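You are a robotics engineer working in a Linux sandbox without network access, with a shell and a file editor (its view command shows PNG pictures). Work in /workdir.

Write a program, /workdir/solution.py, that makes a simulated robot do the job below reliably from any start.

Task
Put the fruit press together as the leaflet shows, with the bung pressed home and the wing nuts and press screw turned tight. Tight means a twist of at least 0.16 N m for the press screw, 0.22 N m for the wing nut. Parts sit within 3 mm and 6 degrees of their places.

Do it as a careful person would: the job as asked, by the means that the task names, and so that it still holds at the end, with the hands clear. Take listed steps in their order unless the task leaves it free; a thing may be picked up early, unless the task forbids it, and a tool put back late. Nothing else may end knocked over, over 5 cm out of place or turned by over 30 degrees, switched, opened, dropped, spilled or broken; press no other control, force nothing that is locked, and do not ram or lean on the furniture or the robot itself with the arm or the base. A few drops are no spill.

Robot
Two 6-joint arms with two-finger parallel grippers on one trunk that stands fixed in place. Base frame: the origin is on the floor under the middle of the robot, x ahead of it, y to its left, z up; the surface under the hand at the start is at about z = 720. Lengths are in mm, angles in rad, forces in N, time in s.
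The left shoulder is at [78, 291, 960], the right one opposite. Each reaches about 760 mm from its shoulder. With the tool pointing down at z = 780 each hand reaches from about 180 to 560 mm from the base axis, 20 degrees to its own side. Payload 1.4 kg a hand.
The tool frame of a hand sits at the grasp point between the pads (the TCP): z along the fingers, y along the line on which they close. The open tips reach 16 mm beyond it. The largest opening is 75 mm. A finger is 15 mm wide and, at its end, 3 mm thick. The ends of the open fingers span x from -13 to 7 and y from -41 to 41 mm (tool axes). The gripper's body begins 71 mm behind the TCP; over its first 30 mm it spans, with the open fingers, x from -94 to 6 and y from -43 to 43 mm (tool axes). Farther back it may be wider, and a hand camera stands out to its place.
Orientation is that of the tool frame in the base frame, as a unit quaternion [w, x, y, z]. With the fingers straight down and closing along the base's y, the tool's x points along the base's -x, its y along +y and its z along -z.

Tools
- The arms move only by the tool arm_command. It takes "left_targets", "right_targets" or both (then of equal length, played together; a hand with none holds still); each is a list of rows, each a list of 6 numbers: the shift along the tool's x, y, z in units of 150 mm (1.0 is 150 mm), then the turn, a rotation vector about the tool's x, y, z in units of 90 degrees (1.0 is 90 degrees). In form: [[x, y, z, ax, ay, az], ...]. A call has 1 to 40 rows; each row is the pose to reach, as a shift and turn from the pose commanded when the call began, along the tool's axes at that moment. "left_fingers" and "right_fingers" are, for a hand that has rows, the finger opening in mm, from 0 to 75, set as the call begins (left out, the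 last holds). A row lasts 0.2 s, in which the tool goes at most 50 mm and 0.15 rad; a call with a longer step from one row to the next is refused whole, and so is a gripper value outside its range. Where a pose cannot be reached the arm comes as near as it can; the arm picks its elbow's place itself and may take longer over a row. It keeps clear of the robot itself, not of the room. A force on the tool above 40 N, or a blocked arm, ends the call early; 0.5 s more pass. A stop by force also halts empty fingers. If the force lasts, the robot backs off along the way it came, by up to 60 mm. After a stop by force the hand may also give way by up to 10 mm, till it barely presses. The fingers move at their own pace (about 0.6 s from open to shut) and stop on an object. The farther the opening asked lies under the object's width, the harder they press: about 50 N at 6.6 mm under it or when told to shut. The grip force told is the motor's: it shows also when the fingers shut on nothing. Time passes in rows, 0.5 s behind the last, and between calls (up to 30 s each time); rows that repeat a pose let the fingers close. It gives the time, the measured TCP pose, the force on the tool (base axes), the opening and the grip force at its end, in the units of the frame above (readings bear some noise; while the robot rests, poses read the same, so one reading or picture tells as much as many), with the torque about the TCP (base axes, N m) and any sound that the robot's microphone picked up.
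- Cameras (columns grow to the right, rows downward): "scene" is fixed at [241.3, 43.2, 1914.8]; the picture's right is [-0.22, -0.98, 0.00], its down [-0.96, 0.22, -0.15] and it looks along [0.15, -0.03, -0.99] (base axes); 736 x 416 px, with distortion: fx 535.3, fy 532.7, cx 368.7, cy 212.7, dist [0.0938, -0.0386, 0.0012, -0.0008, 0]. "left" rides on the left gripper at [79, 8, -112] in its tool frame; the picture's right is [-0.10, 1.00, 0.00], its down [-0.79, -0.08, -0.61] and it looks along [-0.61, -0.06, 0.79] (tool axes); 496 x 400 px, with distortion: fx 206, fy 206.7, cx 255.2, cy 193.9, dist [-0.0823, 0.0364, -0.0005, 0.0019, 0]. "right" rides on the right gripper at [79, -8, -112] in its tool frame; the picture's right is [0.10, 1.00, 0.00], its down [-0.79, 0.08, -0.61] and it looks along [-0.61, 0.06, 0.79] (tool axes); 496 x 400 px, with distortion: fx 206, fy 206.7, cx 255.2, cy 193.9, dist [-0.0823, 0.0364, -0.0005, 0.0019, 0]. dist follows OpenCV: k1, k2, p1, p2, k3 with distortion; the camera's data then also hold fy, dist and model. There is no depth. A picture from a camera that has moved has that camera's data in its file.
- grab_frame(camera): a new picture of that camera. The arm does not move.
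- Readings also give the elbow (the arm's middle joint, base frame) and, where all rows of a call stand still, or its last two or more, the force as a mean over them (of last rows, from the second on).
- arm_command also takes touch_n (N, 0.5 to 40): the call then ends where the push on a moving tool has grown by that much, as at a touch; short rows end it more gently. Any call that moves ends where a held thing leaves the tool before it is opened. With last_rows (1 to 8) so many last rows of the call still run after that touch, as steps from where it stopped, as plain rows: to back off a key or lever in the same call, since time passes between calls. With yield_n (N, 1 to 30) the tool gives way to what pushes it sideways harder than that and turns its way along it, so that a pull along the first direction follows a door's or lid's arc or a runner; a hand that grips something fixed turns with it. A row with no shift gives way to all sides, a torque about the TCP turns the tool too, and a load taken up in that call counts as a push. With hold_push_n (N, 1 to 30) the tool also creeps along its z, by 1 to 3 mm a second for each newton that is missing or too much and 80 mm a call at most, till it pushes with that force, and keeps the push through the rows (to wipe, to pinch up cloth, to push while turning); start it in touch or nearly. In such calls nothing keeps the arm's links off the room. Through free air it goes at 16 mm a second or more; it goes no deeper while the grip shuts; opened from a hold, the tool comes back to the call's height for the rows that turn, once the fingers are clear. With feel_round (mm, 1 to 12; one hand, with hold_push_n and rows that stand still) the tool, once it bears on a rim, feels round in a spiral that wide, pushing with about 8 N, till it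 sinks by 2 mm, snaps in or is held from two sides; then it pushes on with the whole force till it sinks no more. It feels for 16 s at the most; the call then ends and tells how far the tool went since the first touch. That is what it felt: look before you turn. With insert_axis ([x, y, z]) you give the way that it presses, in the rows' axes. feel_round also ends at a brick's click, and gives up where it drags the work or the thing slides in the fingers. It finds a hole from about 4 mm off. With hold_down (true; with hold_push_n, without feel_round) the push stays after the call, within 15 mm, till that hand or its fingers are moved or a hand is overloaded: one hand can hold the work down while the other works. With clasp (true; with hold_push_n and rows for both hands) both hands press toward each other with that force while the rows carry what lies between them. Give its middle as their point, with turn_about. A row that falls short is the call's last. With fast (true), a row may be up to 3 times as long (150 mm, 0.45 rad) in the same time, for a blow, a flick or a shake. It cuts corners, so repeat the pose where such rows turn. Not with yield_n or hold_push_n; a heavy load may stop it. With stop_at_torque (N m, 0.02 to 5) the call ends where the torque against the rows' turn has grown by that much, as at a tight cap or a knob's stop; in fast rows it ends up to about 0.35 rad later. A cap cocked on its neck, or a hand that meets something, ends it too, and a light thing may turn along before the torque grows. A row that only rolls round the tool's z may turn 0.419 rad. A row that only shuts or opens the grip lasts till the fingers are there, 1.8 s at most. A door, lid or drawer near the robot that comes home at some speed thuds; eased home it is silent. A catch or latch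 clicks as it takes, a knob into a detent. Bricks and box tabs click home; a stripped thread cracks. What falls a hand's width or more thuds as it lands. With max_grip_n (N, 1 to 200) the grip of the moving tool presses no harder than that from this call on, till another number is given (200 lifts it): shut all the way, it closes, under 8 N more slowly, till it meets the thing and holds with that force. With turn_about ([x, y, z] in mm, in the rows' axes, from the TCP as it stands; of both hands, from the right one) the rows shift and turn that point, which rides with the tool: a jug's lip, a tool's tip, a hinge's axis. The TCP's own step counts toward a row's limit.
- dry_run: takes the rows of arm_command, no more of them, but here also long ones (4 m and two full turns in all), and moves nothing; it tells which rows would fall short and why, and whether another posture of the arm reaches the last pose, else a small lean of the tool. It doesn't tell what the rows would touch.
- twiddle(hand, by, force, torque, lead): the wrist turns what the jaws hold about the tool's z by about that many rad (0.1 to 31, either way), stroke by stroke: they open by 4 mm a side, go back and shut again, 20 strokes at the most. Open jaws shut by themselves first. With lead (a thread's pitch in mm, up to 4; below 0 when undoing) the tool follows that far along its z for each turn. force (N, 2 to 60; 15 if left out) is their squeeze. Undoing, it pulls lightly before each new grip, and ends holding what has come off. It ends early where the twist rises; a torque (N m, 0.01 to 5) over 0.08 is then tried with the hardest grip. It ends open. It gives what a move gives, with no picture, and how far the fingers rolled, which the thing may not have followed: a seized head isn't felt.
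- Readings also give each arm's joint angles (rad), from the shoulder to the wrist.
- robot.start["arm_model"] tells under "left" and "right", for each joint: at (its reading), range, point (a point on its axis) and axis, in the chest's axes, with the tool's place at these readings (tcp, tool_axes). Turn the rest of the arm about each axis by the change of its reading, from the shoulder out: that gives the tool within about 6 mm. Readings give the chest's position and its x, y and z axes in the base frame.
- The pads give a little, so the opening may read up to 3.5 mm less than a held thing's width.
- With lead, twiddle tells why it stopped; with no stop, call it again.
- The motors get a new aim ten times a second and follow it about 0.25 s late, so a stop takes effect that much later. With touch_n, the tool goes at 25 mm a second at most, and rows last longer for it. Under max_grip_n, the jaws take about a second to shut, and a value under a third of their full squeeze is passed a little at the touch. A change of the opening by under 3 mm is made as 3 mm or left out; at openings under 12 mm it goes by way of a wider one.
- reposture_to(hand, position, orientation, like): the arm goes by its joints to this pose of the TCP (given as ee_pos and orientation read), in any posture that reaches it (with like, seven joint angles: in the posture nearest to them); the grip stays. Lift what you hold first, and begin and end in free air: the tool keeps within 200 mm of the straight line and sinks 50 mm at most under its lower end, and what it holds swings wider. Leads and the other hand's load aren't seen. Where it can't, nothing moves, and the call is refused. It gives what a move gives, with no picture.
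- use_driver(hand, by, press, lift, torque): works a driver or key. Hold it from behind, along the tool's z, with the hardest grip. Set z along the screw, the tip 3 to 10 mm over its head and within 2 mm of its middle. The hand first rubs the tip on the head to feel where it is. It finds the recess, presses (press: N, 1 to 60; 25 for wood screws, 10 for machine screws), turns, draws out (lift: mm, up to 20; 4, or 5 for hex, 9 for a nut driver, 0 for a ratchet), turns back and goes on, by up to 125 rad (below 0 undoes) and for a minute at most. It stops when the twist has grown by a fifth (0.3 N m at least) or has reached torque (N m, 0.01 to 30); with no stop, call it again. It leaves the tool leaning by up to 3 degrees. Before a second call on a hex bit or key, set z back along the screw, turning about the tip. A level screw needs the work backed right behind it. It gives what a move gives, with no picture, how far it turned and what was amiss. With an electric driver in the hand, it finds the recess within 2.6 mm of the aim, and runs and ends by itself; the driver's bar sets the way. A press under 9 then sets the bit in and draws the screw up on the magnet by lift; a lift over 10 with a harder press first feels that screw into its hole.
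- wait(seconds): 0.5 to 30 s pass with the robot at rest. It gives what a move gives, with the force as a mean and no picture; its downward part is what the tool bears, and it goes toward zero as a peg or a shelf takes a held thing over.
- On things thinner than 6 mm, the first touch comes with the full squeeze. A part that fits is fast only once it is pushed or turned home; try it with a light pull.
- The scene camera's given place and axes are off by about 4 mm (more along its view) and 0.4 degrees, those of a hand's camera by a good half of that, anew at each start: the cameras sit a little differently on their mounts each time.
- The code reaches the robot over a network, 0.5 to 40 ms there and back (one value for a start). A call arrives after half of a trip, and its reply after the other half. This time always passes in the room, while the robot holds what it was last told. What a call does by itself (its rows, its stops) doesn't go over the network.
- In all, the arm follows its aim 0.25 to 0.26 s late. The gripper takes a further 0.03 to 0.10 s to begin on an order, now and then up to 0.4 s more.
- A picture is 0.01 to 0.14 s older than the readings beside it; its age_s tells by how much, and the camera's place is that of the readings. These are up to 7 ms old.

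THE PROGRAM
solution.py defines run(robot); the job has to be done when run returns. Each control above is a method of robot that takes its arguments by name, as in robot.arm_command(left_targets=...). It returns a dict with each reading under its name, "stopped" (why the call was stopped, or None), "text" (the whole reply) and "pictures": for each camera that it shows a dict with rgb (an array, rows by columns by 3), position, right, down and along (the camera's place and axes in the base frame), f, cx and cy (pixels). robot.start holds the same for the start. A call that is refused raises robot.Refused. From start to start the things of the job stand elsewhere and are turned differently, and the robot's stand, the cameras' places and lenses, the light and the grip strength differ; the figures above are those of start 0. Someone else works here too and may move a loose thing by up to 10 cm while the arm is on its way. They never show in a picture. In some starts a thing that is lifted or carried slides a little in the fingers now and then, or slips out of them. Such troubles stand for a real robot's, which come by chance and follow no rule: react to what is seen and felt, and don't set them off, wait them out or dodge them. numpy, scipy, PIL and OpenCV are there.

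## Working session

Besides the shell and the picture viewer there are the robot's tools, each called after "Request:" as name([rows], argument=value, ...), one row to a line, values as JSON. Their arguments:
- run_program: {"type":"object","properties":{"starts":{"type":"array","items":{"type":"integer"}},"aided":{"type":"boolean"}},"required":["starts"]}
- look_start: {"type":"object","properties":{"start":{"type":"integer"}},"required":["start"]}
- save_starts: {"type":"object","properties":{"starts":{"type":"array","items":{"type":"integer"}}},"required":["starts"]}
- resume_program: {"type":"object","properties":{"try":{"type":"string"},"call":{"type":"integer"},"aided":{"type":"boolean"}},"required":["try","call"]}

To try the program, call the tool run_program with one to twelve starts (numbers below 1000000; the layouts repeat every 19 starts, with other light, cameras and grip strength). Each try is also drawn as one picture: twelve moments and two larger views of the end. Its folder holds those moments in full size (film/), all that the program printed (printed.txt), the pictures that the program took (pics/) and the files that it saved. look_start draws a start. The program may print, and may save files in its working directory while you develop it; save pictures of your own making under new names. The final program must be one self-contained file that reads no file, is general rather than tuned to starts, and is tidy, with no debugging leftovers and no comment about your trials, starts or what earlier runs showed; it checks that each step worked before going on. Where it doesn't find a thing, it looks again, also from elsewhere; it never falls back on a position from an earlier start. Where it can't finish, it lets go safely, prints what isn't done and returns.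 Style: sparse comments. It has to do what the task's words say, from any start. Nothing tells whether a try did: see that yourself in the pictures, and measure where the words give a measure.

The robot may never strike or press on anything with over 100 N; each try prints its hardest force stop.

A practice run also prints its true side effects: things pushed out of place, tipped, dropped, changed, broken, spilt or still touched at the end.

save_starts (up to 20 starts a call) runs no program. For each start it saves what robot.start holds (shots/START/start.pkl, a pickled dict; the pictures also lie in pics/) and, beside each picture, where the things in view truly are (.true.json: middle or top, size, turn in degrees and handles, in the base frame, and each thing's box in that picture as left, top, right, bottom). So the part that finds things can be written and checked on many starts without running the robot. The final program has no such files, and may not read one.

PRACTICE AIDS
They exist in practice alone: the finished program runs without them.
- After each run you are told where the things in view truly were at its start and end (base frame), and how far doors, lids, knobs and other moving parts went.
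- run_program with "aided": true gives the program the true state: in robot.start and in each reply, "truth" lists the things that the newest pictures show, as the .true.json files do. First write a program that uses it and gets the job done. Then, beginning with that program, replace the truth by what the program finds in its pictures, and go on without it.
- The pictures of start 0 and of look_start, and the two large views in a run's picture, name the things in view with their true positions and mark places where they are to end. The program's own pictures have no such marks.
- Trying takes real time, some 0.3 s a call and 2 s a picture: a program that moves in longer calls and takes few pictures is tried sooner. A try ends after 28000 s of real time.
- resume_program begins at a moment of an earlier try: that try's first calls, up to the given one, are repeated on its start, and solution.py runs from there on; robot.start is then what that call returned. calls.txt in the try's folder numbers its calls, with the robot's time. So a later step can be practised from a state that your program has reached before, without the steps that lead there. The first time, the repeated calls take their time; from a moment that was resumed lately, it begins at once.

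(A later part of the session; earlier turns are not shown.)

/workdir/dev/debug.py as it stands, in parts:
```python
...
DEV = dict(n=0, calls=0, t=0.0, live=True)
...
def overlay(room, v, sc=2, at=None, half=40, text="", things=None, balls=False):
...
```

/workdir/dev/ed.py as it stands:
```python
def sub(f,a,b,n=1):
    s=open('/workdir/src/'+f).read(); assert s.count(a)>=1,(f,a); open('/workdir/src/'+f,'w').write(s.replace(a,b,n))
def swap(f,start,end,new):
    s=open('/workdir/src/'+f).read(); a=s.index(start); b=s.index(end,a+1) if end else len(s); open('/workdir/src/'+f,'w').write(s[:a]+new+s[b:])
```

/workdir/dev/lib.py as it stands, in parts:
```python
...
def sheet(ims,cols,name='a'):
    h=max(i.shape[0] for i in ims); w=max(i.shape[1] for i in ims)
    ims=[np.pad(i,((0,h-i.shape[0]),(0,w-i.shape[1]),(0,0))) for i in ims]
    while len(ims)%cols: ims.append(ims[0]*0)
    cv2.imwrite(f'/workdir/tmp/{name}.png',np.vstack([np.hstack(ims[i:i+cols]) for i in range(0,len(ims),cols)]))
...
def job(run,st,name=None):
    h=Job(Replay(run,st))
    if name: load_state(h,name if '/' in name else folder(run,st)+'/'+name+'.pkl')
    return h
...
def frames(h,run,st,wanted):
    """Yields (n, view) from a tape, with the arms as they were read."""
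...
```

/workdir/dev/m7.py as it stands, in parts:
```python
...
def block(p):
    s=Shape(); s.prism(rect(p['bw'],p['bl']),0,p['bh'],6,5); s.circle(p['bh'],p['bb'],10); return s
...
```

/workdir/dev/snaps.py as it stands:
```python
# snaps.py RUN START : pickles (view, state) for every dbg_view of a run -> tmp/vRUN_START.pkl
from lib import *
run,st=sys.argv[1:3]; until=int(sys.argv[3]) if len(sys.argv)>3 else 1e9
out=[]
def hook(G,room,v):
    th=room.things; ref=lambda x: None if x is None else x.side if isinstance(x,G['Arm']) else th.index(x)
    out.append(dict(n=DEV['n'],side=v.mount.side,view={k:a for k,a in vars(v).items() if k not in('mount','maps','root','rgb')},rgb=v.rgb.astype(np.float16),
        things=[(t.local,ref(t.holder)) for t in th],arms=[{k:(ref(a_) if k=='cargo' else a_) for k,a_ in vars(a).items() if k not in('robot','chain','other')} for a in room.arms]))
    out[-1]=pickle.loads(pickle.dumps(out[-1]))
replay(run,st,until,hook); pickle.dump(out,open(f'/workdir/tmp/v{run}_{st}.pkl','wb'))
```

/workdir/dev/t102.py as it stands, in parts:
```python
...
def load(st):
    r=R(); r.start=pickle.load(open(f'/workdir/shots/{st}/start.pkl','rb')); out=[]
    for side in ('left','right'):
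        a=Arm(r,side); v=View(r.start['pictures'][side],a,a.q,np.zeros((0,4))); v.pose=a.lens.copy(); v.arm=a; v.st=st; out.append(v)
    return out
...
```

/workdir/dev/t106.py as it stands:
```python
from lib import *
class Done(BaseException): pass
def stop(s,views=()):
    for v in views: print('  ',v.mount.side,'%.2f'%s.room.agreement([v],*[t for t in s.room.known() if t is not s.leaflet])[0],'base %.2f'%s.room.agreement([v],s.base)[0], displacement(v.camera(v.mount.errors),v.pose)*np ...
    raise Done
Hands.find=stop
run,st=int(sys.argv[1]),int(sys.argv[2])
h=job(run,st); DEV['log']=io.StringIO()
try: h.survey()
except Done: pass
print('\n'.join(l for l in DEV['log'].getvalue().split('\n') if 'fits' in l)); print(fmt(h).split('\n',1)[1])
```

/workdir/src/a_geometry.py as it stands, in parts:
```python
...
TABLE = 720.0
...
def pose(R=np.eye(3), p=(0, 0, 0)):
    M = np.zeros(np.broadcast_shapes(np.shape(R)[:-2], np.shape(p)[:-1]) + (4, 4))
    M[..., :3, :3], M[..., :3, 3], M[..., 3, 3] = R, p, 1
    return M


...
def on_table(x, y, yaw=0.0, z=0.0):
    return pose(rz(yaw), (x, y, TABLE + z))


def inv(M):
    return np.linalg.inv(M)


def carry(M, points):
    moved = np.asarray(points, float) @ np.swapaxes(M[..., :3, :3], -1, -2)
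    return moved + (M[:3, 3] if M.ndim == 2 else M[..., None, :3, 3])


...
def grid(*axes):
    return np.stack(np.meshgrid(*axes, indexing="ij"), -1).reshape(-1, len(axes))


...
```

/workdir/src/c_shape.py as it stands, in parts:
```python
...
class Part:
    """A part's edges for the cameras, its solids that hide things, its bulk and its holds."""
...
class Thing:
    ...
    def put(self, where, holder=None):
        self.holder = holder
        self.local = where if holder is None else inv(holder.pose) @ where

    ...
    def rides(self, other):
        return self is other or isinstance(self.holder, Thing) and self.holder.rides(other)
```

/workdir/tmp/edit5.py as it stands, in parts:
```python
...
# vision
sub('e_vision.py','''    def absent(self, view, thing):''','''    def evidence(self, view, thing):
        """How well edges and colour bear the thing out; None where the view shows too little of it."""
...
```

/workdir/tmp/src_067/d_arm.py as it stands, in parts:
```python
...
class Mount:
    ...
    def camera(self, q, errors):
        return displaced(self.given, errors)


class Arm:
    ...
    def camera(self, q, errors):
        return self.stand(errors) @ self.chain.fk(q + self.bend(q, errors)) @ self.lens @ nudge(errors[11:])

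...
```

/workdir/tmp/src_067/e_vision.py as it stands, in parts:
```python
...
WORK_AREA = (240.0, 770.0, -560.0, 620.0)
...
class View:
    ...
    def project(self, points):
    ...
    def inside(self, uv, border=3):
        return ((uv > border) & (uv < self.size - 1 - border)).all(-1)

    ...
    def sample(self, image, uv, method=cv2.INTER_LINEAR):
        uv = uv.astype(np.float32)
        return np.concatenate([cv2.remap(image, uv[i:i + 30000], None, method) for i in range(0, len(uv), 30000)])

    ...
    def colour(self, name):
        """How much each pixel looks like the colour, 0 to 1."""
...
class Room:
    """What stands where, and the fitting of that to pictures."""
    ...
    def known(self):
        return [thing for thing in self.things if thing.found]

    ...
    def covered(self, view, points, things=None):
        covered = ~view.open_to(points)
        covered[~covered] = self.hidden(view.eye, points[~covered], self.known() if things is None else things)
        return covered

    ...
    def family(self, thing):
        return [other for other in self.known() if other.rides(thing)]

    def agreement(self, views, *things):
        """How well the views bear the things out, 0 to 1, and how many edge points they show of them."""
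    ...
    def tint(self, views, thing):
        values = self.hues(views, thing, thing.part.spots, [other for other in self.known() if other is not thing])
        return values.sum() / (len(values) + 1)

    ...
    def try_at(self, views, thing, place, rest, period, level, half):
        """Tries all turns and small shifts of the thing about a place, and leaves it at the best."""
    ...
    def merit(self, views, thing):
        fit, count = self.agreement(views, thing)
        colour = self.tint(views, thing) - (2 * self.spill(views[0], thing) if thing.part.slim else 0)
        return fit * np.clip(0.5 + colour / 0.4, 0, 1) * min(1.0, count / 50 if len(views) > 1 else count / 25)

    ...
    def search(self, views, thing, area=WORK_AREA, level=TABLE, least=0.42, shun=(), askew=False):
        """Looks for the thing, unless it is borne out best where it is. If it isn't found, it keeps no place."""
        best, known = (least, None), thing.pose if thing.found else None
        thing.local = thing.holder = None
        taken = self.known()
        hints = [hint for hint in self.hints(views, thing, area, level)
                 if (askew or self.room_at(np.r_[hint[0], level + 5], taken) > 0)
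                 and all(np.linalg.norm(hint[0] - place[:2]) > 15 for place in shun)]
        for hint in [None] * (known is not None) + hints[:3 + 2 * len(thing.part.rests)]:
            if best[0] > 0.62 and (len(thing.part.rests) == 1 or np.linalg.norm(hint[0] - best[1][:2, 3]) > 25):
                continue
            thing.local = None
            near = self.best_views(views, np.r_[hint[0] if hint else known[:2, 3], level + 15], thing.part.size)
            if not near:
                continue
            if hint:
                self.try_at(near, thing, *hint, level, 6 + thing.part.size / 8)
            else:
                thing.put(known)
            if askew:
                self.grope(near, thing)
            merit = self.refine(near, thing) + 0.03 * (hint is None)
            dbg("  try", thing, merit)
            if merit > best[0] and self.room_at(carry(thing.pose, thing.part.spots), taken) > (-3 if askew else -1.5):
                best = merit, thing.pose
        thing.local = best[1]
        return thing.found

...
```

View /workdir/tmp/a.png

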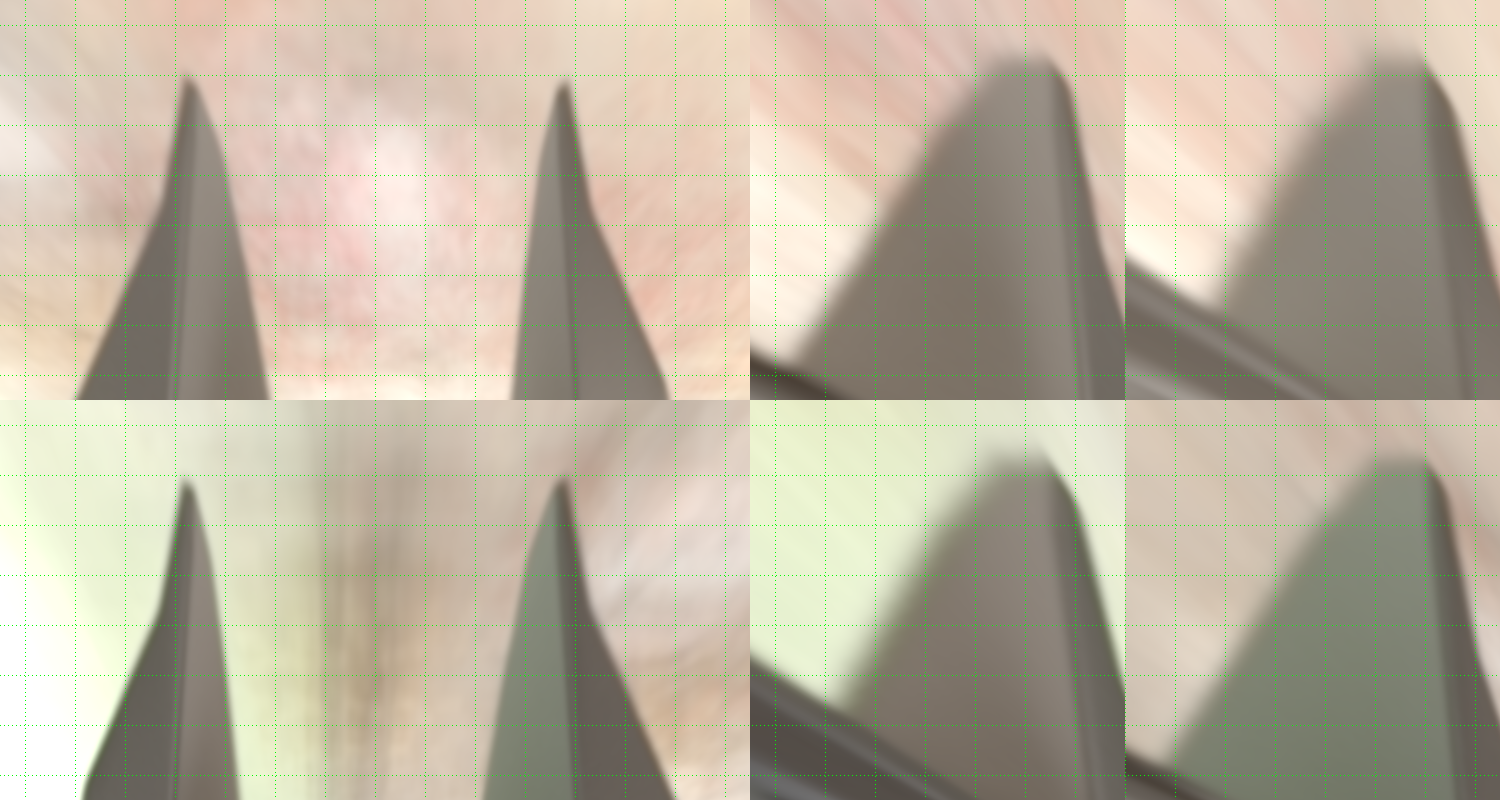

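```bash
cd /workdir; F=runs/068_start58/log.txt; grep 'try block' $F | head -60 | cut -c1-100 | awk '{print $1,$4,$5,$7,$8,$NF}' | paste - - - ; cd dev; cat > t108.py <<'E'
from lib import *
h=job(68,58,'survey')
h.block.put(on_table(390.2,-370.5))
ims=[]
for n,v in frames(h,68,58,[1,7,8,9,10,11,12,13,14]):
    v.pose=v.camera(v.mount.errors)
    p=h.block.middle
    if not v.inside(v.project(p)): continue
    print(n,v.mount.side,h.room.agreement([v],h.block),h.room.tint([v],h.block),h.room.merit([v],h.block), v.mount.tone)
    v.colour('brown'); sp=carry(h.block.pose,h.block.part.spots); sp=sp[~h.room.covered(v,sp,[t for t in h.room.known() if t is not h.block])]
    if len(sp): print('    tone',np.median(v.sample(v.maps['tone'],v.project(sp)[None])[0],0))
    ims.append(overlay(h.room,v,3,at=p,half=55,text=n))
sheet(ims,5)
E
python3 t108.py
```

```text
25/11 block[382.2 -338.8 yaw 1.7 0.34	25/11 block[372.5 -279.2 yaw 12.0 0.41	25/11 block[382.0 -228.7 yaw 50.5 0.13
25/11 block[628.2 299.2 yaw 20.0 0.10	25/11 block[629.4 81.5 yaw 6.5 0.09	25/11 block[386.7 -352.6 yaw 3.1 0.23
25/11 block[637.9 293.2 yaw 13.1 0.12	25/11 block[647.6 105.2 yaw 13.9 0.20	25/11 block[378.5 -251.0 yaw 30.6 0.05
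25/11 block[384.5 -330.6 yaw 13.6 0.25	25/11 block[637.9 293.3 yaw 12.8 0.12	25/11 block[647.3 105.0 yaw 14.4 0.21
25/11 block[378.4 -251.3 yaw 30.3 0.04	25/11 block[389.5 -355.0 yaw -0.2 0.26	25/11 block[638.0 293.3 yaw 12.8 0.13
25/11 block[647.4 105.0 yaw 14.7 0.21	25/11 block[380.6 -253.9 yaw 30.4 0.06	25/11 block[389.6 -354.9 yaw -0.2 0.26
35/15 block[392.1 -371.3 yaw -0.1 0.37	38/16 block[401.1 -227.0 yaw 5.5 0.10	38/16 block[391.4 -358.9 yaw -3.3 0.36
44/18 block[297.2 466.9 yaw -0.3 0.20	46/19 block[435.3 -251.4 yaw 54.5 0.24	49/20 block[379.5 -353.2 yaw 5.9 0.07
52/21 block[403.4 -230.5 yaw -8.5 0.05	52/21 block[390.1 -343.6 yaw -0.5 0.41	384/87 block[767.3 -208.6 yaw 28.0 0.72
386/88 block[769.0 -206.8 yaw 28.2 0.10	390/91 block[365.6 -379.3 yaw 36.7 0.13	395/93 block[383.4 -320.1 yaw 8.2 0.48
395/93 block[385.8 -258.3 yaw -15.3 0.17	395/93 block[381.0 -304.4 yaw 7.6 0.42	398/94 block[383.8 -320.3 yaw 6.5 0.09
398/94 block[370.3 -362.8 yaw 41.9 0.20	400/95 block[393.1 -368.5 yaw 73.5 0.32	402/96 block[393.4 -370.0 yaw 65.2 0.14
405/97 block[395.9 -327.2 yaw 77.5 0.44	405/97 block[400.8 -300.9 yaw 80.4 0.39	416/102 block[393.9 -368.0 yaw 63.6 0.24
418/103 block[633.2 312.6 yaw 66.0 0.05	611/145 block[390.8 -364.6 yaw 0.6 0.31	618/148 block[379.1 -253.1 yaw 7.6 0.17
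618/148 block[383.7 -321.7 yaw 7.3 0.41	621/149 block[391.5 -375.4 yaw 77.3 0.20	631/153 block[394.1 -373.3 yaw 70.9 0.35
667/162 block[388.0 -366.2 yaw 71.3 0.12	667/162 block[377.8 -404.0 yaw 55.9 0.39	671/165 block[391.7 -379.2 yaw 25.1 0.24
673/166 block[387.1 -365.7 yaw 70.5 0.27	683/170 block[641.4 304.8 yaw -7.8 0.17	683/170 block[633.8 260.4 yaw -15.9 0.20
688/172 block[623.4 316.5 yaw -14.7 0.08	693/174 block[387.7 -365.8 yaw 71.2 0.05	712/178 block[386.4 -365.0 yaw 63.5 0.11
716/181 block[380.1 -400.2 yaw 45.8 0.09	718/182 block[388.4 -364.8 yaw 62.0 0.16	728/186 block[639.4 294.8 yaw -5.7 0.13
728/186 block[634.0 267.2 yaw -13.0 0.16	733/188 block[623.3 314.0 yaw 24.2 0.04	738/190 block[390.2 -366.6 yaw 63.5 0.03
1 scene (0.0, 0) 0.0 0.0 [5.02 4.81 4.58]
7 right (np.float64(0.5469880444848628), 46) 0.41238946 0.5469880444848628 [4.68 4.46 4.29]
    tone [-0.39  0.16  0.12]
9 right (np.float64(0.6176964344830329), 50) 0.49273086 0.6176964344830329 [4.68 4.46 4.29]
    tone [-0.82  0.2   0.15]
```

View /workdir/tmp/a.png

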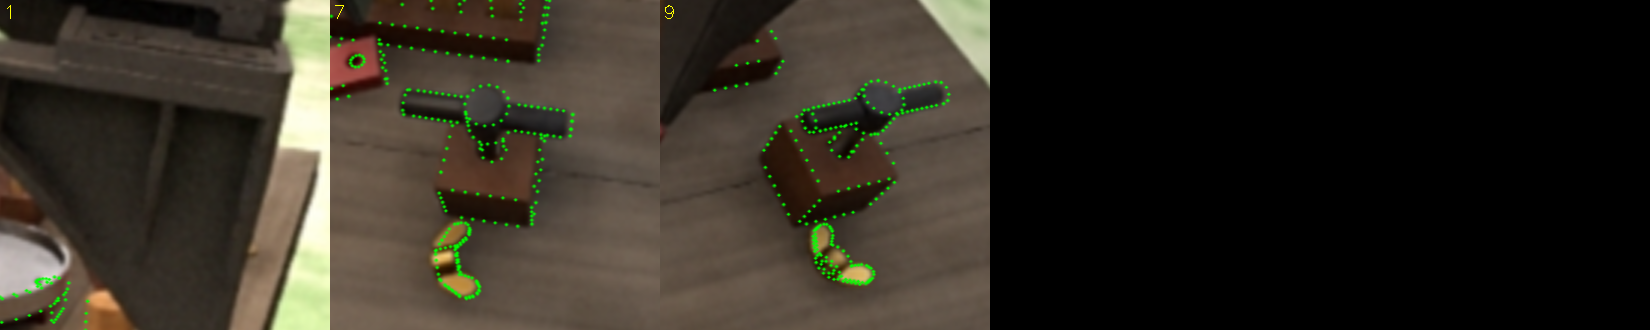

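```bash
cd /workdir/dev; cat > t109.py <<'E'
from lib import *
names=sys.argv[2].split(',')
runs=[(66,s) for s in range(45,51)]+[(67,s) for s in range(51,56)]+[(68,s) for s in range(56,62)]
out=[]
for run,st in runs[int(sys.argv[1])::2]:
    h=job(run,st,'survey'); DEV['quiet']=True
    if st==58: h.block.put(on_table(390.2,-370.5))
    for n,v in frames(h,run,st,range(1,12)):
        v.pose=v.camera(v.mount.errors)
        for name in names:
            t=getattr(h,name); true=t.local
            if h.room.agreement([v],t)[1]<40 or h.room.covered(v,carry(t.pose,t.part.spots),[o for o in h.room.known() if not o.rides(t)]).mean()>.25: continue
            t0=time.process_time(); ok=h.room.search([v],t,WORK_AREA,TABLE,0.42) if not setattr(t,'local',None) else 0
            err=np.linalg.norm((t.pose-true)[:2,3]) if ok else -1
            out.append((name,st,n,err,time.process_time()-t0)); t.local=true
pickle.dump(out,open(f'/workdir/tmp/o{sys.argv[1]}.pkl','wb'))
E
cat > t109.sh <<'E'
cd /workdir/dev; python3 t109.py 0 $1 & python3 t109.py 1 $1; wait
python3 - <<'F'
import pickle,numpy as np
o=sum([pickle.load(open(f'/workdir/tmp/o{k}.pkl','rb')) for k in (0,1)],[])
for name in dict.fromkeys(r[0] for r in o):
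    R=[r for r in o if r[0]==name]; e=np.array([r[3] for r in R])
    print(name,'n',len(R),'ok',((e>=0)&(e<6)).sum(),'none',[(r[1],r[2]) for r in R if r[3]<0],'wrong',[(r[1],r[2],round(r[3])) for r in R if r[3]>=6],'t %.2f'%np.mean([r[4] for r in R]))
F
E
time bash t109.sh block,cage,ram,beam,strainer,rack; grep -n 'Part("' ../src/c_shape.py
```

```text
block n 86 ok 66 none [(51, 3), (51, 6), (53, 3), (53, 6), (55, 6), (57, 3), (57, 5), (57, 6), (59, 3), (59, 6), (46, 5), (46, 6), (48, 3), (50, 5), (50, 6), (54, 5), (56, 5), (58, 6)] wrong [(54, 6, 42), (56, 6, 8)] t 0.09
cage n 86 ok 57 none [(45, 8), (45, 10), (47, 8), (49, 10), (51, 8), (51, 10), (53, 8), (53, 10), (55, 8), (55, 10), (57, 8), (57, 10), (59, 8), (59, 10), (61, 8), (61, 10), (46, 10), (46, 11), (48, 8), (48, 10), (50, 8), (52, 4), (52, 8), (54, 8), (54, 10), (54, 11), (58, 1), (60, 10)] wrong [(58, 8, 6)] t 0.82
ram n 93 ok 93 none [] wrong [] t 0.05
beam n 127 ok 117 none [(56, 1)] wrong [(45, 7, 30), (45, 8, 7), (49, 6, 100), (53, 7, 42), (57, 6, 30), (59, 7, 49), (61, 7, 12), (46, 6, 44), (50, 8, 8)] t 0.13
strainer n 70 ok 69 none [] wrong [(57, 8, 6)] t 0.04
rack n 120 ok 93 none [(47, 3), (49, 3), (51, 3), (53, 3), (53, 7), (55, 3), (57, 3), (59, 3), (46, 2), (48, 2), (48, 3), (54, 3), (54, 8), (56, 3), (56, 5), (58, 6), (58, 8)] wrong [(45, 3, 43), (49, 2, 45), (51, 2, 43), (55, 2, 42), (59, 2, 88), (61, 3, 23), (46, 3, 19), (50, 3, 24), (56, 1, 41), (58, 3, 42)] t 0.21
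133:    base = Part("base", "steel", 360, 30)
157:    fingers = Part("fingers", "black", 180, 0)
168:    leaflet = Part("leaflet", "cream", 360, 0)
178:    rack = Part("rack", "brown", 180, 29)
184:    block = Part("block", "brown", 90, 45)
191:    stave = Part("stave", "wood", 180, (8, 36, 64, 92))
207:    beam = Part("cross beam", "red", 180, 14, 2.6)
219:    cage = Part("basket cage", "red", 180, 45, 2.6)
246:    strainer = Part("strainer disc", "steel", 0, 4, 0.8)
255:    ram = Part("press ram", "wood", 0, 15, 1.0)
263:    bung = Part("bung", "cream", 0, 12)
278:    nut = Part("wing nut", "brass", 180, 12)
298:    screw = Part("press screw", "black", 180, 96, 1.0)
real	1m16.250s
user	2m15.197s
sys	0m2.242s
```

```bash
cd /workdir/dev; cat > t110.py <<'E'
from lib import *
runs=[(66,s) for s in range(45,51)]+[(67,s) for s in range(51,56)]+[(68,s) for s in range(56,62)]
name=sys.argv[2]
out=[]
base_try=Room.try_at
def wide(k):
    def f(s,views,thing,place,rest,period,level,half):
        base_try(s,views,thing,place,rest,period,level,half*k)
        base_try(s,views,thing,thing.pose[:2,3],rest,period,level,half)
    return f
def fine(k):
    def f(s,views,thing,place,rest,period,level,half):
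        res=[]
        for d in grid([-1,1],[-1,1])*half*k:
            base_try(s,views,thing,place+d,rest,period,level,half); res.append((np.prod(s.agreement(views,*s.family(thing))),thing.pose))
        thing.put(max(res,key=lambda r:r[0])[1])
    return f
for run,st in runs[int(sys.argv[1])::2]:
    h=job(run,st,'survey'); DEV['quiet']=True
    if st==58: h.block.put(on_table(390.2,-370.5))
    t=getattr(h,name); true=t.local
    VV=[]
    for n,v in frames(h,run,st,list(range(1,12))+([15,16,21,*range(91,104),*range(145,154)] if st==58 and name=='block' else [])):
        v.pose=v.camera(v.mount.errors); VV.append(v)
    sets=[[v] for v in VV if h.room.agreement([v],t)[1]>=40 and h.room.covered(v,carry(t.pose,t.part.spots),[o for o in h.room.known() if not o.rides(t)]).mean()<.25]+[VV[:11],VV[:6],VV[:1]+VV[6:11]]
    rest=t.part.rests[0]
    for var,(face,fn) in dict(old=(rest[2],base_try),faces=((5,25,48),base_try),wide=(rest[2],wide(2.2)),both=((5,25,48),wide(2.2)),f2=((20,48),base_try),fine=((20,48),fine(.9))).items():
        t.part.rests[0]=(rest[0],rest[1],face); Room.try_at=fn
        for k,S in enumerate(sets):
            t.local=None; t0=time.process_time(); ok=h.room.search(S,t,WORK_AREA,TABLE,0.42)
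            err=np.linalg.norm((t.pose-true)[:2,3]) if ok else -1
            out.append((var+(' single' if len(S)==1 else ' multi%d'%(len(sets)-k)),st,S[0].n,err,time.process_time()-t0)); t.local=true
pickle.dump(out,open(f'/workdir/tmp/o{sys.argv[1]}.pkl','wb'))
E
sed 's/t109/t110/g' t109.sh > t110.sh; time bash t110.sh block | cut -c1-330
```

```text
old single n 96 ok 67 none [(51, 3), (51, 6), (53, 3), (53, 6), (55, 6), (57, 3), (57, 5), (57, 6), (59, 3), (59, 6), (46, 5), (46, 6), (48, 3), (50, 5), (50, 6), (54, 5), (56, 5), (58, 6), (58, 15), (58, 21), (58, 94), (58, 95), (58, 96), (58, 97), (58, 102), (58, 148)] wrong [(54, 6, 42), (56, 6, 8), (58, 93, 54)] t 0.10
old multi3 n 17 ok 17 none [] wrong [] t 0.35
old multi2 n 17 ok 11 none [(55, 1), (57, 1), (59, 1), (46, 1), (54, 1), (58, 1)] wrong [] t 0.21
old multi1 n 17 ok 17 none [] wrong [] t 0.21
faces single n 96 ok 87 none [(58, 96), (58, 97), (58, 102)] wrong [(55, 6, 7), (56, 6, 8), (58, 16, 11), (58, 21, 47), (58, 93, 59), (58, 148, 14)] t 0.09
faces multi3 n 17 ok 17 none [] wrong [] t 0.49
faces multi2 n 17 ok 17 none [] wrong [] t 0.32
faces multi1 n 17 ok 17 none [] wrong [] t 0.32
wide single n 96 ok 88 none [(57, 3), (54, 5), (58, 93), (58, 96), (58, 97), (58, 102)] wrong [(56, 6, 8), (58, 16, 13)] t 0.09
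wide multi3 n 17 ok 17 none [] wrong [] t 0.34
wide multi2 n 17 ok 16 none [(55, 1)] wrong [] t 0.25
wide multi1 n 17 ok 17 none [] wrong [] t 0.25
both single n 96 ok 89 none [(58, 93), (58, 96), (58, 97), (58, 102)] wrong [(52, 6, 6), (56, 6, 8), (58, 16, 16)] t 0.10
both multi3 n 17 ok 17 none [] wrong [] t 0.54
both multi2 n 17 ok 17 none [] wrong [] t 0.36
both multi1 n 17 ok 17 none [] wrong [] t 0.36
f2 single n 96 ok 83 none [(53, 3), (57, 3), (59, 3), (56, 5), (58, 16), (58, 93), (58, 96), (58, 97), (58, 102), (58, 148)] wrong [(54, 5, 14), (56, 6, 8), (58, 21, 49)] t 0.08
f2 multi3 n 17 ok 17 none [] wrong [] t 0.40
f2 multi2 n 17 ok 15 none [(56, 1), (58, 1)] wrong [] t 0.26
f2 multi1 n 17 ok 17 none [] wrong [] t 0.27
fine single n 96 ok 87 none [(58, 16), (58, 93), (58, 94), (58, 96), (58, 97), (58, 102), (58, 148)] wrong [(56, 6, 8), (58, 21, 49)] t 0.13
fine multi3 n 17 ok 17 none [] wrong [] t 0.55
fine multi2 n 17 ok 17 none [] wrong [] t 0.40
fine multi1 n 17 ok 17 none [] wrong [] t 0.41
real	1m28.233s
user	2m47.757s
sys	0m1.895s
```

```bash
cd /workdir; cat > tmp/e.py <<'E'
from ed import *
sub('c_shape.py','Part("block", "brown", 90, 45)','Part("block", "brown", 90, (5, 25, 48))')
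sub('e_vision.py','''                self.try_at(near, thing, *hint, level, 6 + thing.part.size / 8)
''','''                place, half = hint[0], 6 + thing.part.size / 8
                for wider in (1,) if thing.part.small else (2.2, 1):
                    self.try_at(near, thing, place, *hint[1:], level, wider * half)
                    place = (thing.pose @ inv(hint[1]))[:2, 3]
''')
E
PYTHONPATH=dev python3 tmp/e.py; cd dev; time bash t109.sh block,cage,ram,beam,strainer,rack; sed -i 's/print(fmt(h).split(.\\n.,1)\[1\])/print(fmt(h))/' t106.py; python3 t106.py 68 58 | tail -3 | cut -c1-800
```

```text
block n 86 ok 84 none [] wrong [(52, 6, 6), (56, 6, 8)] t 0.13
cage n 86 ok 83 none [(51, 8), (59, 8), (52, 4)] wrong [] t 0.93
ram n 93 ok 92 none [] wrong [(59, 7, 6)] t 0.05
beam n 127 ok 124 none [(56, 1)] wrong [(53, 7, 38), (46, 6, 29)] t 0.17
strainer n 70 ok 69 none [] wrong [(57, 8, 6)] t 0.05
rack n 120 ok 117 none [(54, 8), (58, 3)] wrong [(53, 2, 6)] t 0.23
base[494.6 -40.6 720.2 yaw 0.0 slant 0.0] rack[539.8 -296.1 719.8 yaw -0.0 slant 0.0] basket cage[499.3 201.0 719.6 yaw 90.3 slant 0.0] cross beam[408.2 -172.0 720.2 yaw 114.6 slant 0.0] press ram[334.5 113.3 719.7 yaw 9.6 slant 0.0] strainer disc[346.2 307.8 719.5 yaw 1.2 slant 0.0] block[389.4 -370.9 720.0 yaw 0.2 slant 0.0] bung[607.7 -141.3 729.2 yaw 105.1 slant 90.0] leaflet[643.2 169.7 720.0 yaw -2.0 slant 0.0] wing nut[293.6 -226.5 729.0 yaw 152.4 slant 90.0] wing nut[333.9 -347.5 728.6 yaw 21.5 slant 90.0] press screw[389.4 -370.9 724.0 yaw 90.2 slant 0.0]
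  left [-10.08  -1.47   1.54   0.17  -0.77   0.08   0.19   0.03  -2.48  -0.1   -0.76  -0.62   0.55   0.45  -0.16  -0.01  -0.06]
  right [-4.51  1.26 -1.16  0.01 -0.69 -0.16  0.07  0.07 -1.12 -0.29 -2.7  -2.37 -0.72  5.83 -0.17 -0.   -0.01]
real	1m34.600s
user	2m34.364s
sys	0m2.721s
```

```bash
cd /workdir; for r in "61 1195 1260" "58 1262 1325"; do set -- $r; awk -F/ -v a=$2 -v b=$3 '$1>=a && $1<=b' runs/068_start$1/log.txt | grep -v 'weigh\|alike\| try \|guess\|camera' | cut -c1-190 | head -40; echo; done; cat src/i_turn.py
```

```text
1195/212 1913   gap 38.80 [ 0.3   0.47 -0.65]
1196/212 1915   twist 30.00 0.10 -0.80 38.80
1197/212 1916   twist 60.00 0.08 -0.87 38.80
1198/212 1918   twist 90.00 0.08 -1.09 38.80
1200/212 1920 STROKE right (hd 46 tilt 25) 16.80
1202/213 1923   gauge wing nut[494.7 -89.8 890.9 yaw -133.5 slant 0.0] 0.59 0.29 1
1204/213 1926   gap 15.80 [ 0.2  -0.31  1.74]
1205/213 1927   twist 12.00 0.07 -0.52 15.80
1206/213 1928   twist 24.00 0.03 -0.74 15.80
1207/213 1929   twist 36.00 0.01 -0.95 15.80
1208/213 1930   twist 48.00 0.14 -1.21 15.80
1209/213 1931   twist 60.00 0.19 -1.31 15.80
1211/213 1933 STROKE right (hd 78 tilt 20) 40
1213/214 1937   gauge wing nut[494.7 -89.8 890.8 yaw 172.8 slant 0.0] 0.61 0.12 12
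1216/214 1941   gap 38.80 [-0.82  0.09  0.07]
1217/214 1942   twist 6.00 0.31 -2.23 38.80
1218/214 1943   twist 11.00 0.45 -2.63 38.80
1219/214 1944   twist 16.00 0.56 -3.14 38.80
1222/214 1947 SAVE 20 wing nuts
1222/214 1947 plan press screw 2.27 carries 1 right tilts (hd -90 tilt 35) (hd 30 tilt 35) width 21.60 to [494.3 10.2 863.9 yaw -149.8 slant 0.0]
1223/214 1949 STOPPED stopped in row 3 (right hand): the held thing left the tool; the commanded pose is now the measured one []
1227/214 1953 FAILED the arm was stopped 
1227/214 1953 plan press screw 2.71 carries 1 right tilts (hd 90 tilt 35) (hd 30 tilt 35) width 21.60 to [494.3 10.2 863.9 yaw 30.2 slant 0.0]
1229/215 1955   spot press screw[390.1 -321.8 723.6 yaw 90.3 slant 0.2] 0.68 71 0.54
1231/216 1958   spot press screw[389.4 -320.9 723.4 yaw 90.1 slant 0.4] 0.58 72 0.58
1236/216 1964   at grasp [-0.49  0.74 -0.1 ]
1237/216 1965   gap 20.70 21.60 [-0.58  1.46 -0.2 ]
1240/217 1972   in hand [-0.16  0.33  0.18  0.03 -0.03  0.1 ] 0.51 0.51 73
1242/218 1974   in hand [-0.07  0.26  0.21  0.04  0.41 -0.56] 0.56 0.52 74
1242/218 1974   off [-1.24  0.5  -0.66]
1246/218 1979   settled [2.98 1.91 1.02]
1247/218 1980   down [-0.4  -0.45  3.08]
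1248/218 1988   felt [-0.59  1.05  5.47]
1249/218 1992   pushed [ 2.07  1.42 17.22]
1251/218 1998   home [-0.98 -0.07 37.05]
1255/219 2002 PLACED press screw[494.3 10.1 863.6 yaw 30.0 slant 0.1] [-0.02 -0.04 -0.23 -0.02 -0.05 -0.28] 0.55 71
1255/219 2002 PLACED press screw[494.2 10.2 868.9 yaw 30.2 slant 1.1] [-0.01  0.09  5.03  0.28 -1.03  0.02] 0.49 74
1255/219 2002   hits 318.57 316.00
1259/220 2013   gauge press screw[494.3 10.2 863.8 yaw 30.5 slant 0.0] 0.56 0.45 12
1259/220 2013 CRANK left (hd -30 tilt 35) 120.48 9.84

1262/276 2144   twist 60.00 0.10 -1.04 15.90
1263/276 2145   twist 90.00 0.06 -0.74 15.90
1264/276 2146   twist 97.50 0.06 -0.57 15.90
1266/276 2148 STROKE right (hd 29 tilt 25) 40
1268/277 2151   gauge wing nut[494.6 -140.8 890.9 yaw 119.2 slant 0.0] 0.78 0.09 1
1270/277 2155   gap 38.90 [ 0.09  0.01 -0.26]
1271/277 2156   twist 12.00 0.07 -0.24 38.90
1272/277 2157   twist 24.00 0.03 -0.74 38.90
1273/277 2158   twist 36.00 0.06 -0.57 38.90
1274/277 2159   twist 48.00 0.05 -0.50 38.90
1275/277 2160   twist 60.00 0.05 -0.94 38.90
1276/277 2161   twist 72.00 0.13 -0.50 38.90
1277/277 2162   twist 84.00 0.28 -1.75 38.90
1278/277 2163   twist 89.00 0.37 -2.27 38.90
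1279/277 2164   twist 90.00 0.38 -2.18 38.90
1282/277 2168 SAVE 20 wing nuts
1282/277 2168 plan press screw 2.00 carries 1 right tilts (hd -90 tilt 30) (hd 30 tilt 30) width 21.60 to [494.6 -40.8 863.9 yaw -150.0 slant 0.0]
1284/278 2171   spot press screw[388.3 -365.9 724.1 yaw 89.2 slant 0.0] 0.44 68 0.47
1286/279 2173   spot press screw[390.2 -371.0 724.1 yaw 88.7 slant 0.0] 0.22 75 0.32
1286/279 2173 FAILED the press screw is not where it was 
1288/280 2175 FIND press screw[?]
1289/281 2175 FIND press screw[?]
1290/282 2175 FIND press screw[?]
1292/283 2183 FIND? press screw[390.2 -370.7 724.5 yaw 114.6 slant 0.0] 0.36
1294/284 2184 FIND press screw[389.2 -366.8 724.5 yaw 112.6 slant 0.0]
1294/284 2184 plan press screw 2.00 carries 1 right tilts (hd -67 tilt 40) (hd -15 tilt 40) width 21.60 to [494.6 -40.8 863.9 yaw 165.0 slant 0.0]
1296/285 2188   spot press screw[387.8 -366.8 724.5 yaw 113.7 slant 0.2] 0.66 53 0.34
1298/286 2190   spot press screw[391.0 -371.4 724.6 yaw 114.8 slant 0.5] 0.48 71 0.22
1300/286 2193   at grasp [0.87 0.25 0.36]
1301/286 2194   gap 20.80 21.60 [0.37 0.15 0.07]
1304/287 2200   in hand [ 0.01  0.28  0.41 -0.45 -0.5   0.15] 0.54 0.54 73
1306/288 2202   in hand [ 0.25  0.02 -0.12 -0.03 -0.08  0.05] 0.53 0.40 74
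1306/288 2202   off [-0.6   2.    0.64]
1310/288 2207   settled [1.44 1.47 2.42]
1311/288 2209   down [-1.96 -0.78  0.21]
1312/288 2217   felt [-0.47  2.36  3.1 ]
1313/288 2221   pushed [ 0.87  0.57 15.81]
1315/288 2227   home [-2.82 -0.28 35.88]
1319/289 2231 PLACED press screw[494.7 -40.9 863.0 yaw 164.7 slant 0.3] [-0.08  0.14 -0.88  0.12 -0.3  -0.36] 0.52 74
1319/289 2231 PLACED press screw[494.6 -40.8 872.7 yaw 165.1 slant 0.3] [ 0.    0.01  8.84  0.15 -0.27  0.12] 0.25 76



# ---------------------------------------------------------------- turning

BITE, TIGHT, TIGHT_PUSH = 0.1, 0.3, 9.0
CRANK, BAR = 33.0, 92.4


def clockwise(point, deg, pitch=0.0):
    """The motion of a right-hand thread that stands upright at the point."""
    return pose(rz(-deg), point - np.multiply.outer(deg, UP) * pitch / 360) @ pose(p=-point)


class Turner(Carrier):
    def captive(self, arm):
        """Whether the foot of the held thing is kept from going to and fro."""
        here, places = arm.pose, []
        for way in (5, -5):
            arm.follow([arm.solve(here @ shift(y=way))], free=False, rest=2)
            places.append(carry(arm.pose, arm.foot))
        dbg("  play", places[0] - places[1])
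        return np.linalg.norm(places[0] - places[1]) < 4.5

    def enter(self, arm, stop, goal):
        """Sets the held thing into a narrow seat, feeling for it in a spiral with the lightest touch."""
        share = np.linspace(0, 1, 36)
        for radius in (2.0, 3.0, 4.0, 3.0, 5.0):
            mouth = shift(z=stop.entry) @ goal
            arm.line(shift(z=-3) @ mouth, 4, free=False)
            dbg("  down", arm.miss(mouth, arm.foot))
            if arm.miss(mouth, arm.foot)[2] < 4:
                centre = np.clip(0.5 * arm.miss(mouth, arm.foot), -2, 2) * [1, 1, 0]
                spiral = rz(1260 * share) @ [radius, 0, 0] * np.sqrt(share)[:, None] - np.outer(3 + 2 * share, UP)
                arm.follow(arm.solve(pose(p=centre + spiral) @ mouth), free=False)
                dbg("  felt", arm.miss(mouth, arm.foot))
            self.wiggle(arm, shift(z=-min(stop.entry, 10)) @ mouth, 1.5, 2.0)
            dbg("  pushed", arm.miss(mouth, arm.foot))
            *aside, depth = arm.miss(mouth, arm.foot)
            if min(stop.entry / 4, 4) < depth and np.linalg.norm(aside) < 7 and (depth > 7 or self.captive(arm)):
                arm.line(goal, 6, free=False)
                self.wiggle(arm, goal, 1.0, 3.0)
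                dbg("  home", arm.miss(mouth, arm.foot))
                return goal
            arm.line(shift(z=HOVER) @ mouth, 6, free=False)
            goal = self.sight(arm, stop, knocked=True)
            arm.settle(shift(z=stop.entry + HOVER) @ goal, 0.7, arm.foot)
        raise Failed(f"the {arm.cargo.part.name} doesn't go in")

    def press(self, arm, goal):
        """Presses the held thing down, harder and harder. Tells whether it snapped in."""
        arm.heard, force = [], 2.0
        while force < 41 and arm.force[2] < 32 and arm.miss(goal, arm.foot)[2] < 7 and not arm.heard:
            force += 3
            arm.follow([arm.solve(goal)] * 2, (arm.foot, -force * UP), False)
            dbg("  press", force, arm.miss(goal, arm.foot), arm.force)
        arm.follow([arm.solve(goal)] * 5, (arm.foot, np.outer([-1.1, -1.1, -0.7, -0.4, -0.1], force * UP)), False)
        return bool(arm.heard)

    def gauge(self, arm, thing, sure=False, least=0.25):
        """Finds how a part stands on its thread; unless sure of its turn, it tries all turns."""
        room, view, first, results = self.room, self.look(arm, self.base), thing.pose, []
        for yaw in range(0, 180, 15):
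            thing.put(first @ pose(rz(yaw)), thing.holder)
            spins, heights = grid(span(6, 3), span(thing.part.pitch + 1, 0.8)).T
            room.choose([view], thing, thing.pose @ pose(rz(spins), np.outer(heights, UP)), 1.0)
            room.adjust([view], {thing: spread(z=1.5, az=3)}, reaches=(2, 1.5))
            results.append((room.agreement([view], thing)[0], thing.local))
            if sure and results[0][0] > 0.5:
                break
        fit, thing.local = max(results, key=lambda result: result[0])
        dbg("  gauge", thing, fit, room.tint([view], thing), len(results))
        dbg_view(room, view)
        if fit < least:
            thing.lose()
            raise Failed(f"the {thing.part.name} is not on its thread")

    def stroke_room(self, arm, tools, thing):
        """How far clockwise the arm can turn these tool poses about the thing."""
        paths = clockwise(thing.pose[:3, 3], np.arange(0, 181, 7.5)) @ tools[:, None]
        free = arm.margin(arm.solve(np.array([paths, shift(z=15) @ paths]), exact=False)).min(0) > 0.1
        if free.any():
            hand = arm.hand_balls(60)
            hand = hand[hand[:, 2] < -10]
            balls = np.dstack([carry(paths[free], hand[:, :3]), np.tile(hand[:, 3], (free.sum(), 1))])
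            free[free] = self.room.clearance(balls, self.planner.obstacles(thing), 5) > 3
        return np.cumprod(free, 1)[:, 1:].sum(1) * 7.5

    def purchase(self, thing, twists):
        """Which of these holds on a part on its thread gives the longest stroke: arm, grasp and width."""
        options, tilts = [], np.arange(5, 51, 5.0)
        for arm, (frame, width), flip in itertools.product(self.arms, twists, (0, 180)):
            grasps = frame @ pose(pointing(flip, tilts)) @ pose(p=-TIP)
            angles = self.stroke_room(arm, thing.pose @ grasps, thing)
            far = np.linalg.norm(arm.pose[:3, 3] - thing.middle) > 150
            options += [(min(angle, 150 if len(twists) > 1 else 35) - abs(tilt - 15) / 2 - 20 * far, arm, grasp, width)
                        for angle, tilt, grasp in zip(angles, tilts, grasps) if angle > 10]
        if not options:
            return self.purchase(thing, thing.part.twists) if len(twists) == 1 else None
        return max(options, key=lambda option: option[0])[1:]

    def stroke(self, arm, thing, step, push, running, most):
        """Turns the gripped part step by step, till the twist has grown by most. Tells the twists felt."""
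        first, axis, gap, angle, twists = arm.pose, thing.pose[:3, 3], arm.gap, 0.0, [running]
        reach = max(self.stroke_room(arm, first[None], thing)[0], 15)
        while angle < reach and twists[-1] < running + most:
            end = min(angle + (step if twists[-1] < running + BITE else 5), reach)
            path = clockwise(axis, np.linspace(angle, end, int((end - angle) / 7.6) + 2)[1:], thing.part.pitch) @ first
            arm.follow(arm.solve(path), (TIP, -push * UP), False)
            dbg("  twist", end, arm.torque[2], np.degrees(displacement(arm.pose, path[-1])[5]), arm.gap)
            if abs(arm.gap - gap) > 0.8:
                break
            angle = end
            twists.append(arm.torque[2])
        turned = -heading(arm.pose[:3, :3] @ first[:3, :3].T @ [1, 0, 0]) % 360
        thing.put(clockwise(axis, turned if turned < 270 else 0, thing.part.pitch) @ thing.pose, thing.holder)
        return twists[1:], twists[-1] < running + BITE and angle == reach

    def wind(self, nut, seat):
        """Turns a nut down to the seat's height, by the tips and by the hub in turn, then tight by the tips."""
        history, smooth, left, unfelt, stalls = [], True, nut.pose[2, 3] - seat, 1, 0
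        for _ in range(60):
            hold = self.purchase(nut, nut.part.twists[:2 if smooth or left > 4.5 else 1])
            if hold is None:
                raise Failed("the wing nut is out of reach")
            arm, grasp, width = hold
            above, by_tips = shift(z=12) @ nut.pose @ grasp, width == nut.part.twists[0][1]
            dbg("STROKE", arm, tilt_of(above), width)
            back = wrap(heading(above[:3, 1]) - heading(arm.pose[:3, 1]) - 90) + 90
            path = arm.solve(clockwise(nut.middle, back * np.linspace(0.9, 0, 10)) @ above)
            if np.linalg.norm(arm.miss(above)) < 40 and arm.margin(path).min() > 0.04 and np.abs(path[0] - arm.q).max() < 0.8:
                arm.sweep(path, fingers=62)
            else:
                self.travel(arm, arm.solve(shift(z=8) @ above), 62)
            self.gauge(arm, nut, smooth, 0.15 + 0.1 * unfelt)
            if np.linalg.norm(displacement(above, nut.pose @ grasp)[3:]) > 0.15:
                continue
            left, running = nut.pose[2, 3] - seat, np.median(history) if len(history) > 2 else 0.15
            arm.line(nut.pose @ grasp, 8, free=False)
            arm.settle(nut.pose @ grasp, 1.5, TIP, 2, free=False)
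            arm.relax(0, max_grip_n=200)
            dbg("  gap", arm.gap, arm.miss(nut.pose @ grasp, TIP))
            twists, step = [], 6 if left < 4.5 and not smooth else 180 if left > 3 else 30 if left > 1.5 else 12
            unfelt = 0 if abs(arm.gap + 1.1 - width) < 1.3 else unfelt + 1
            if not unfelt:
                twists, smooth = self.stroke(arm, nut, step, 3.0 * (left > 6), running, 1.5 * TIGHT if by_tips else BITE)
                arm.relax()
            arm.fingers(62)
            if by_tips and max(twists, default=0) > running + TIGHT:
                stalls += 1
                if left < (2 if stalls == 1 else 4.5):
                    return arm.line(shift(z=15) @ arm.pose, 8, free=False)
            elif smooth:
                stalls = 0
            history += twists if smooth else []
        raise Failed("the wing nut doesn't get tight")

    def crank_attitude(self, centre):
        """The arm and the turn of its hand with which the closed fingertips go round the centre best."""
        ring = centre + np.vstack([at_height(ngon(CRANK + 10, 6), z) for z in (-10, 10)])
        yaw, tilt = grid(np.arange(-90, 91, 10), np.arange(15, 66, 5)).T
        options = []
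        for arm in self.arms:
            stack = arm.solve(pose(pointing(yaw, tilt)[:, None], ring) @ pose(p=-TIP), exact=False)
            margin = arm.margin(stack).min(1)
            cost = tilt / 10 + 15 * np.maximum(0.35 - margin, 0) ** 2 + 0.5 * np.abs(stack[:, 0, 4] - np.pi / 2)
            options += [(cost[k], arm, pointing(yaw[k], tilt[k])) for k in np.flatnonzero(margin > 0.08)]
        if not options:
            raise Failed("the screw is out of reach")
        return min(options, key=lambda option: option[0])[1:]

    def crank(self, screw, seat):
        """Turns the screw down to the seat's height and tight, with the closed fingertips on its bar."""
        def tip_at(angle, height):
            return pose(R, centre + rz(angle) @ [CRANK, 0, 0] + np.multiply.outer(height + BAR - 7, UP)) @ pose(p=-TIP)

        stalls, arm = 0, None
        for _ in range(16):
            other, R = self.crank_attitude(carry(screw.pose, BAR * UP))
            centre = (screw.pose[:3, 3] + 6 * R[:, 2]) * [1, 1, 0]
            near = heading(-R[:, 2])
            above = pose(p=-20 * unit(R[:, 2] * [1, 1, 0]) + 28 * UP) @ tip_at(near, screw.pose[2, 3])
            if other is arm:
                arm.line(above, 20)
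            else:
                arm = other
                self.travel(arm, arm.solve(above), 0)
            self.gauge(arm, screw)
            angle, height = near + wrap(heading(screw.pose[:3, 0]) + 90 - near, 180), screw.pose[2, 3]
            if stalls and height < seat + (2.5 if stalls == 1 else 6):
                return
            dbg("CRANK", arm, tilt_of(pose(R)), angle, height - seat)
            arm.line(tip_at(angle, height + 28), 20)
            arm.line(tip_at(angle, height), 10)
            force, sink, stop = 1.0, 0.0, max(height - 12, seat + 2) if height > seat + 4 else height - 4
            while height > stop and force < TIGHT_PUSH:
                step = 180 if height > seat + 3 and force < 4 and not stalls else 20
                angles = angle - np.linspace(0, step, step // 20 + 1)[1:]
                heights = height - (angle - angles) * screw.part.pitch / 360
                path, pushes = tip_at(angles, heights), force * rz(angles) @ [0, -1, 0]
                arm.follow(arm.solve(shift(z=sink) @ path), (TIP, pushes), False)
                lag = wrap(heading(carry(arm.pose, TIP) - centre) - angles[-1])
                give = arm.chain.jacobian(arm.q, carry(arm.pose, TIP))[:3].T @ rz(angles[-1]) @ [0, -1, 0]
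                force = max(force + 0.7 * np.radians(lag) * CRANK / (1e-3 * give ** 2 @ (1 / STIFFNESS)), 0.5)
                sink = np.clip(sink + 0.5 * arm.miss(path[-1], TIP)[2], -8, 4)
                dbg("  crank", wrap(angles[-1]), heights[-1] - seat, "lag", lag, "force", force, arm.miss(path[-1], TIP), np.linalg.norm((carry(arm.pose, TIP) - screw.pose[:3, 3])[:2]), arm.force)
                angle, height = angles[-1] + lag, heights[-1] + lag * screw.part.pitch / 360
            stalls = stalls + 1 if force >= TIGHT_PUSH else 0
            arm.relax()
            arm.line(tip_at(angle + 15, height + 28), 10, free=False)
            screw.put(shift(z=height - screw.pose[2, 3]) @ screw.pose, screw.holder)
        raise Failed("the press screw doesn't get tight")
```

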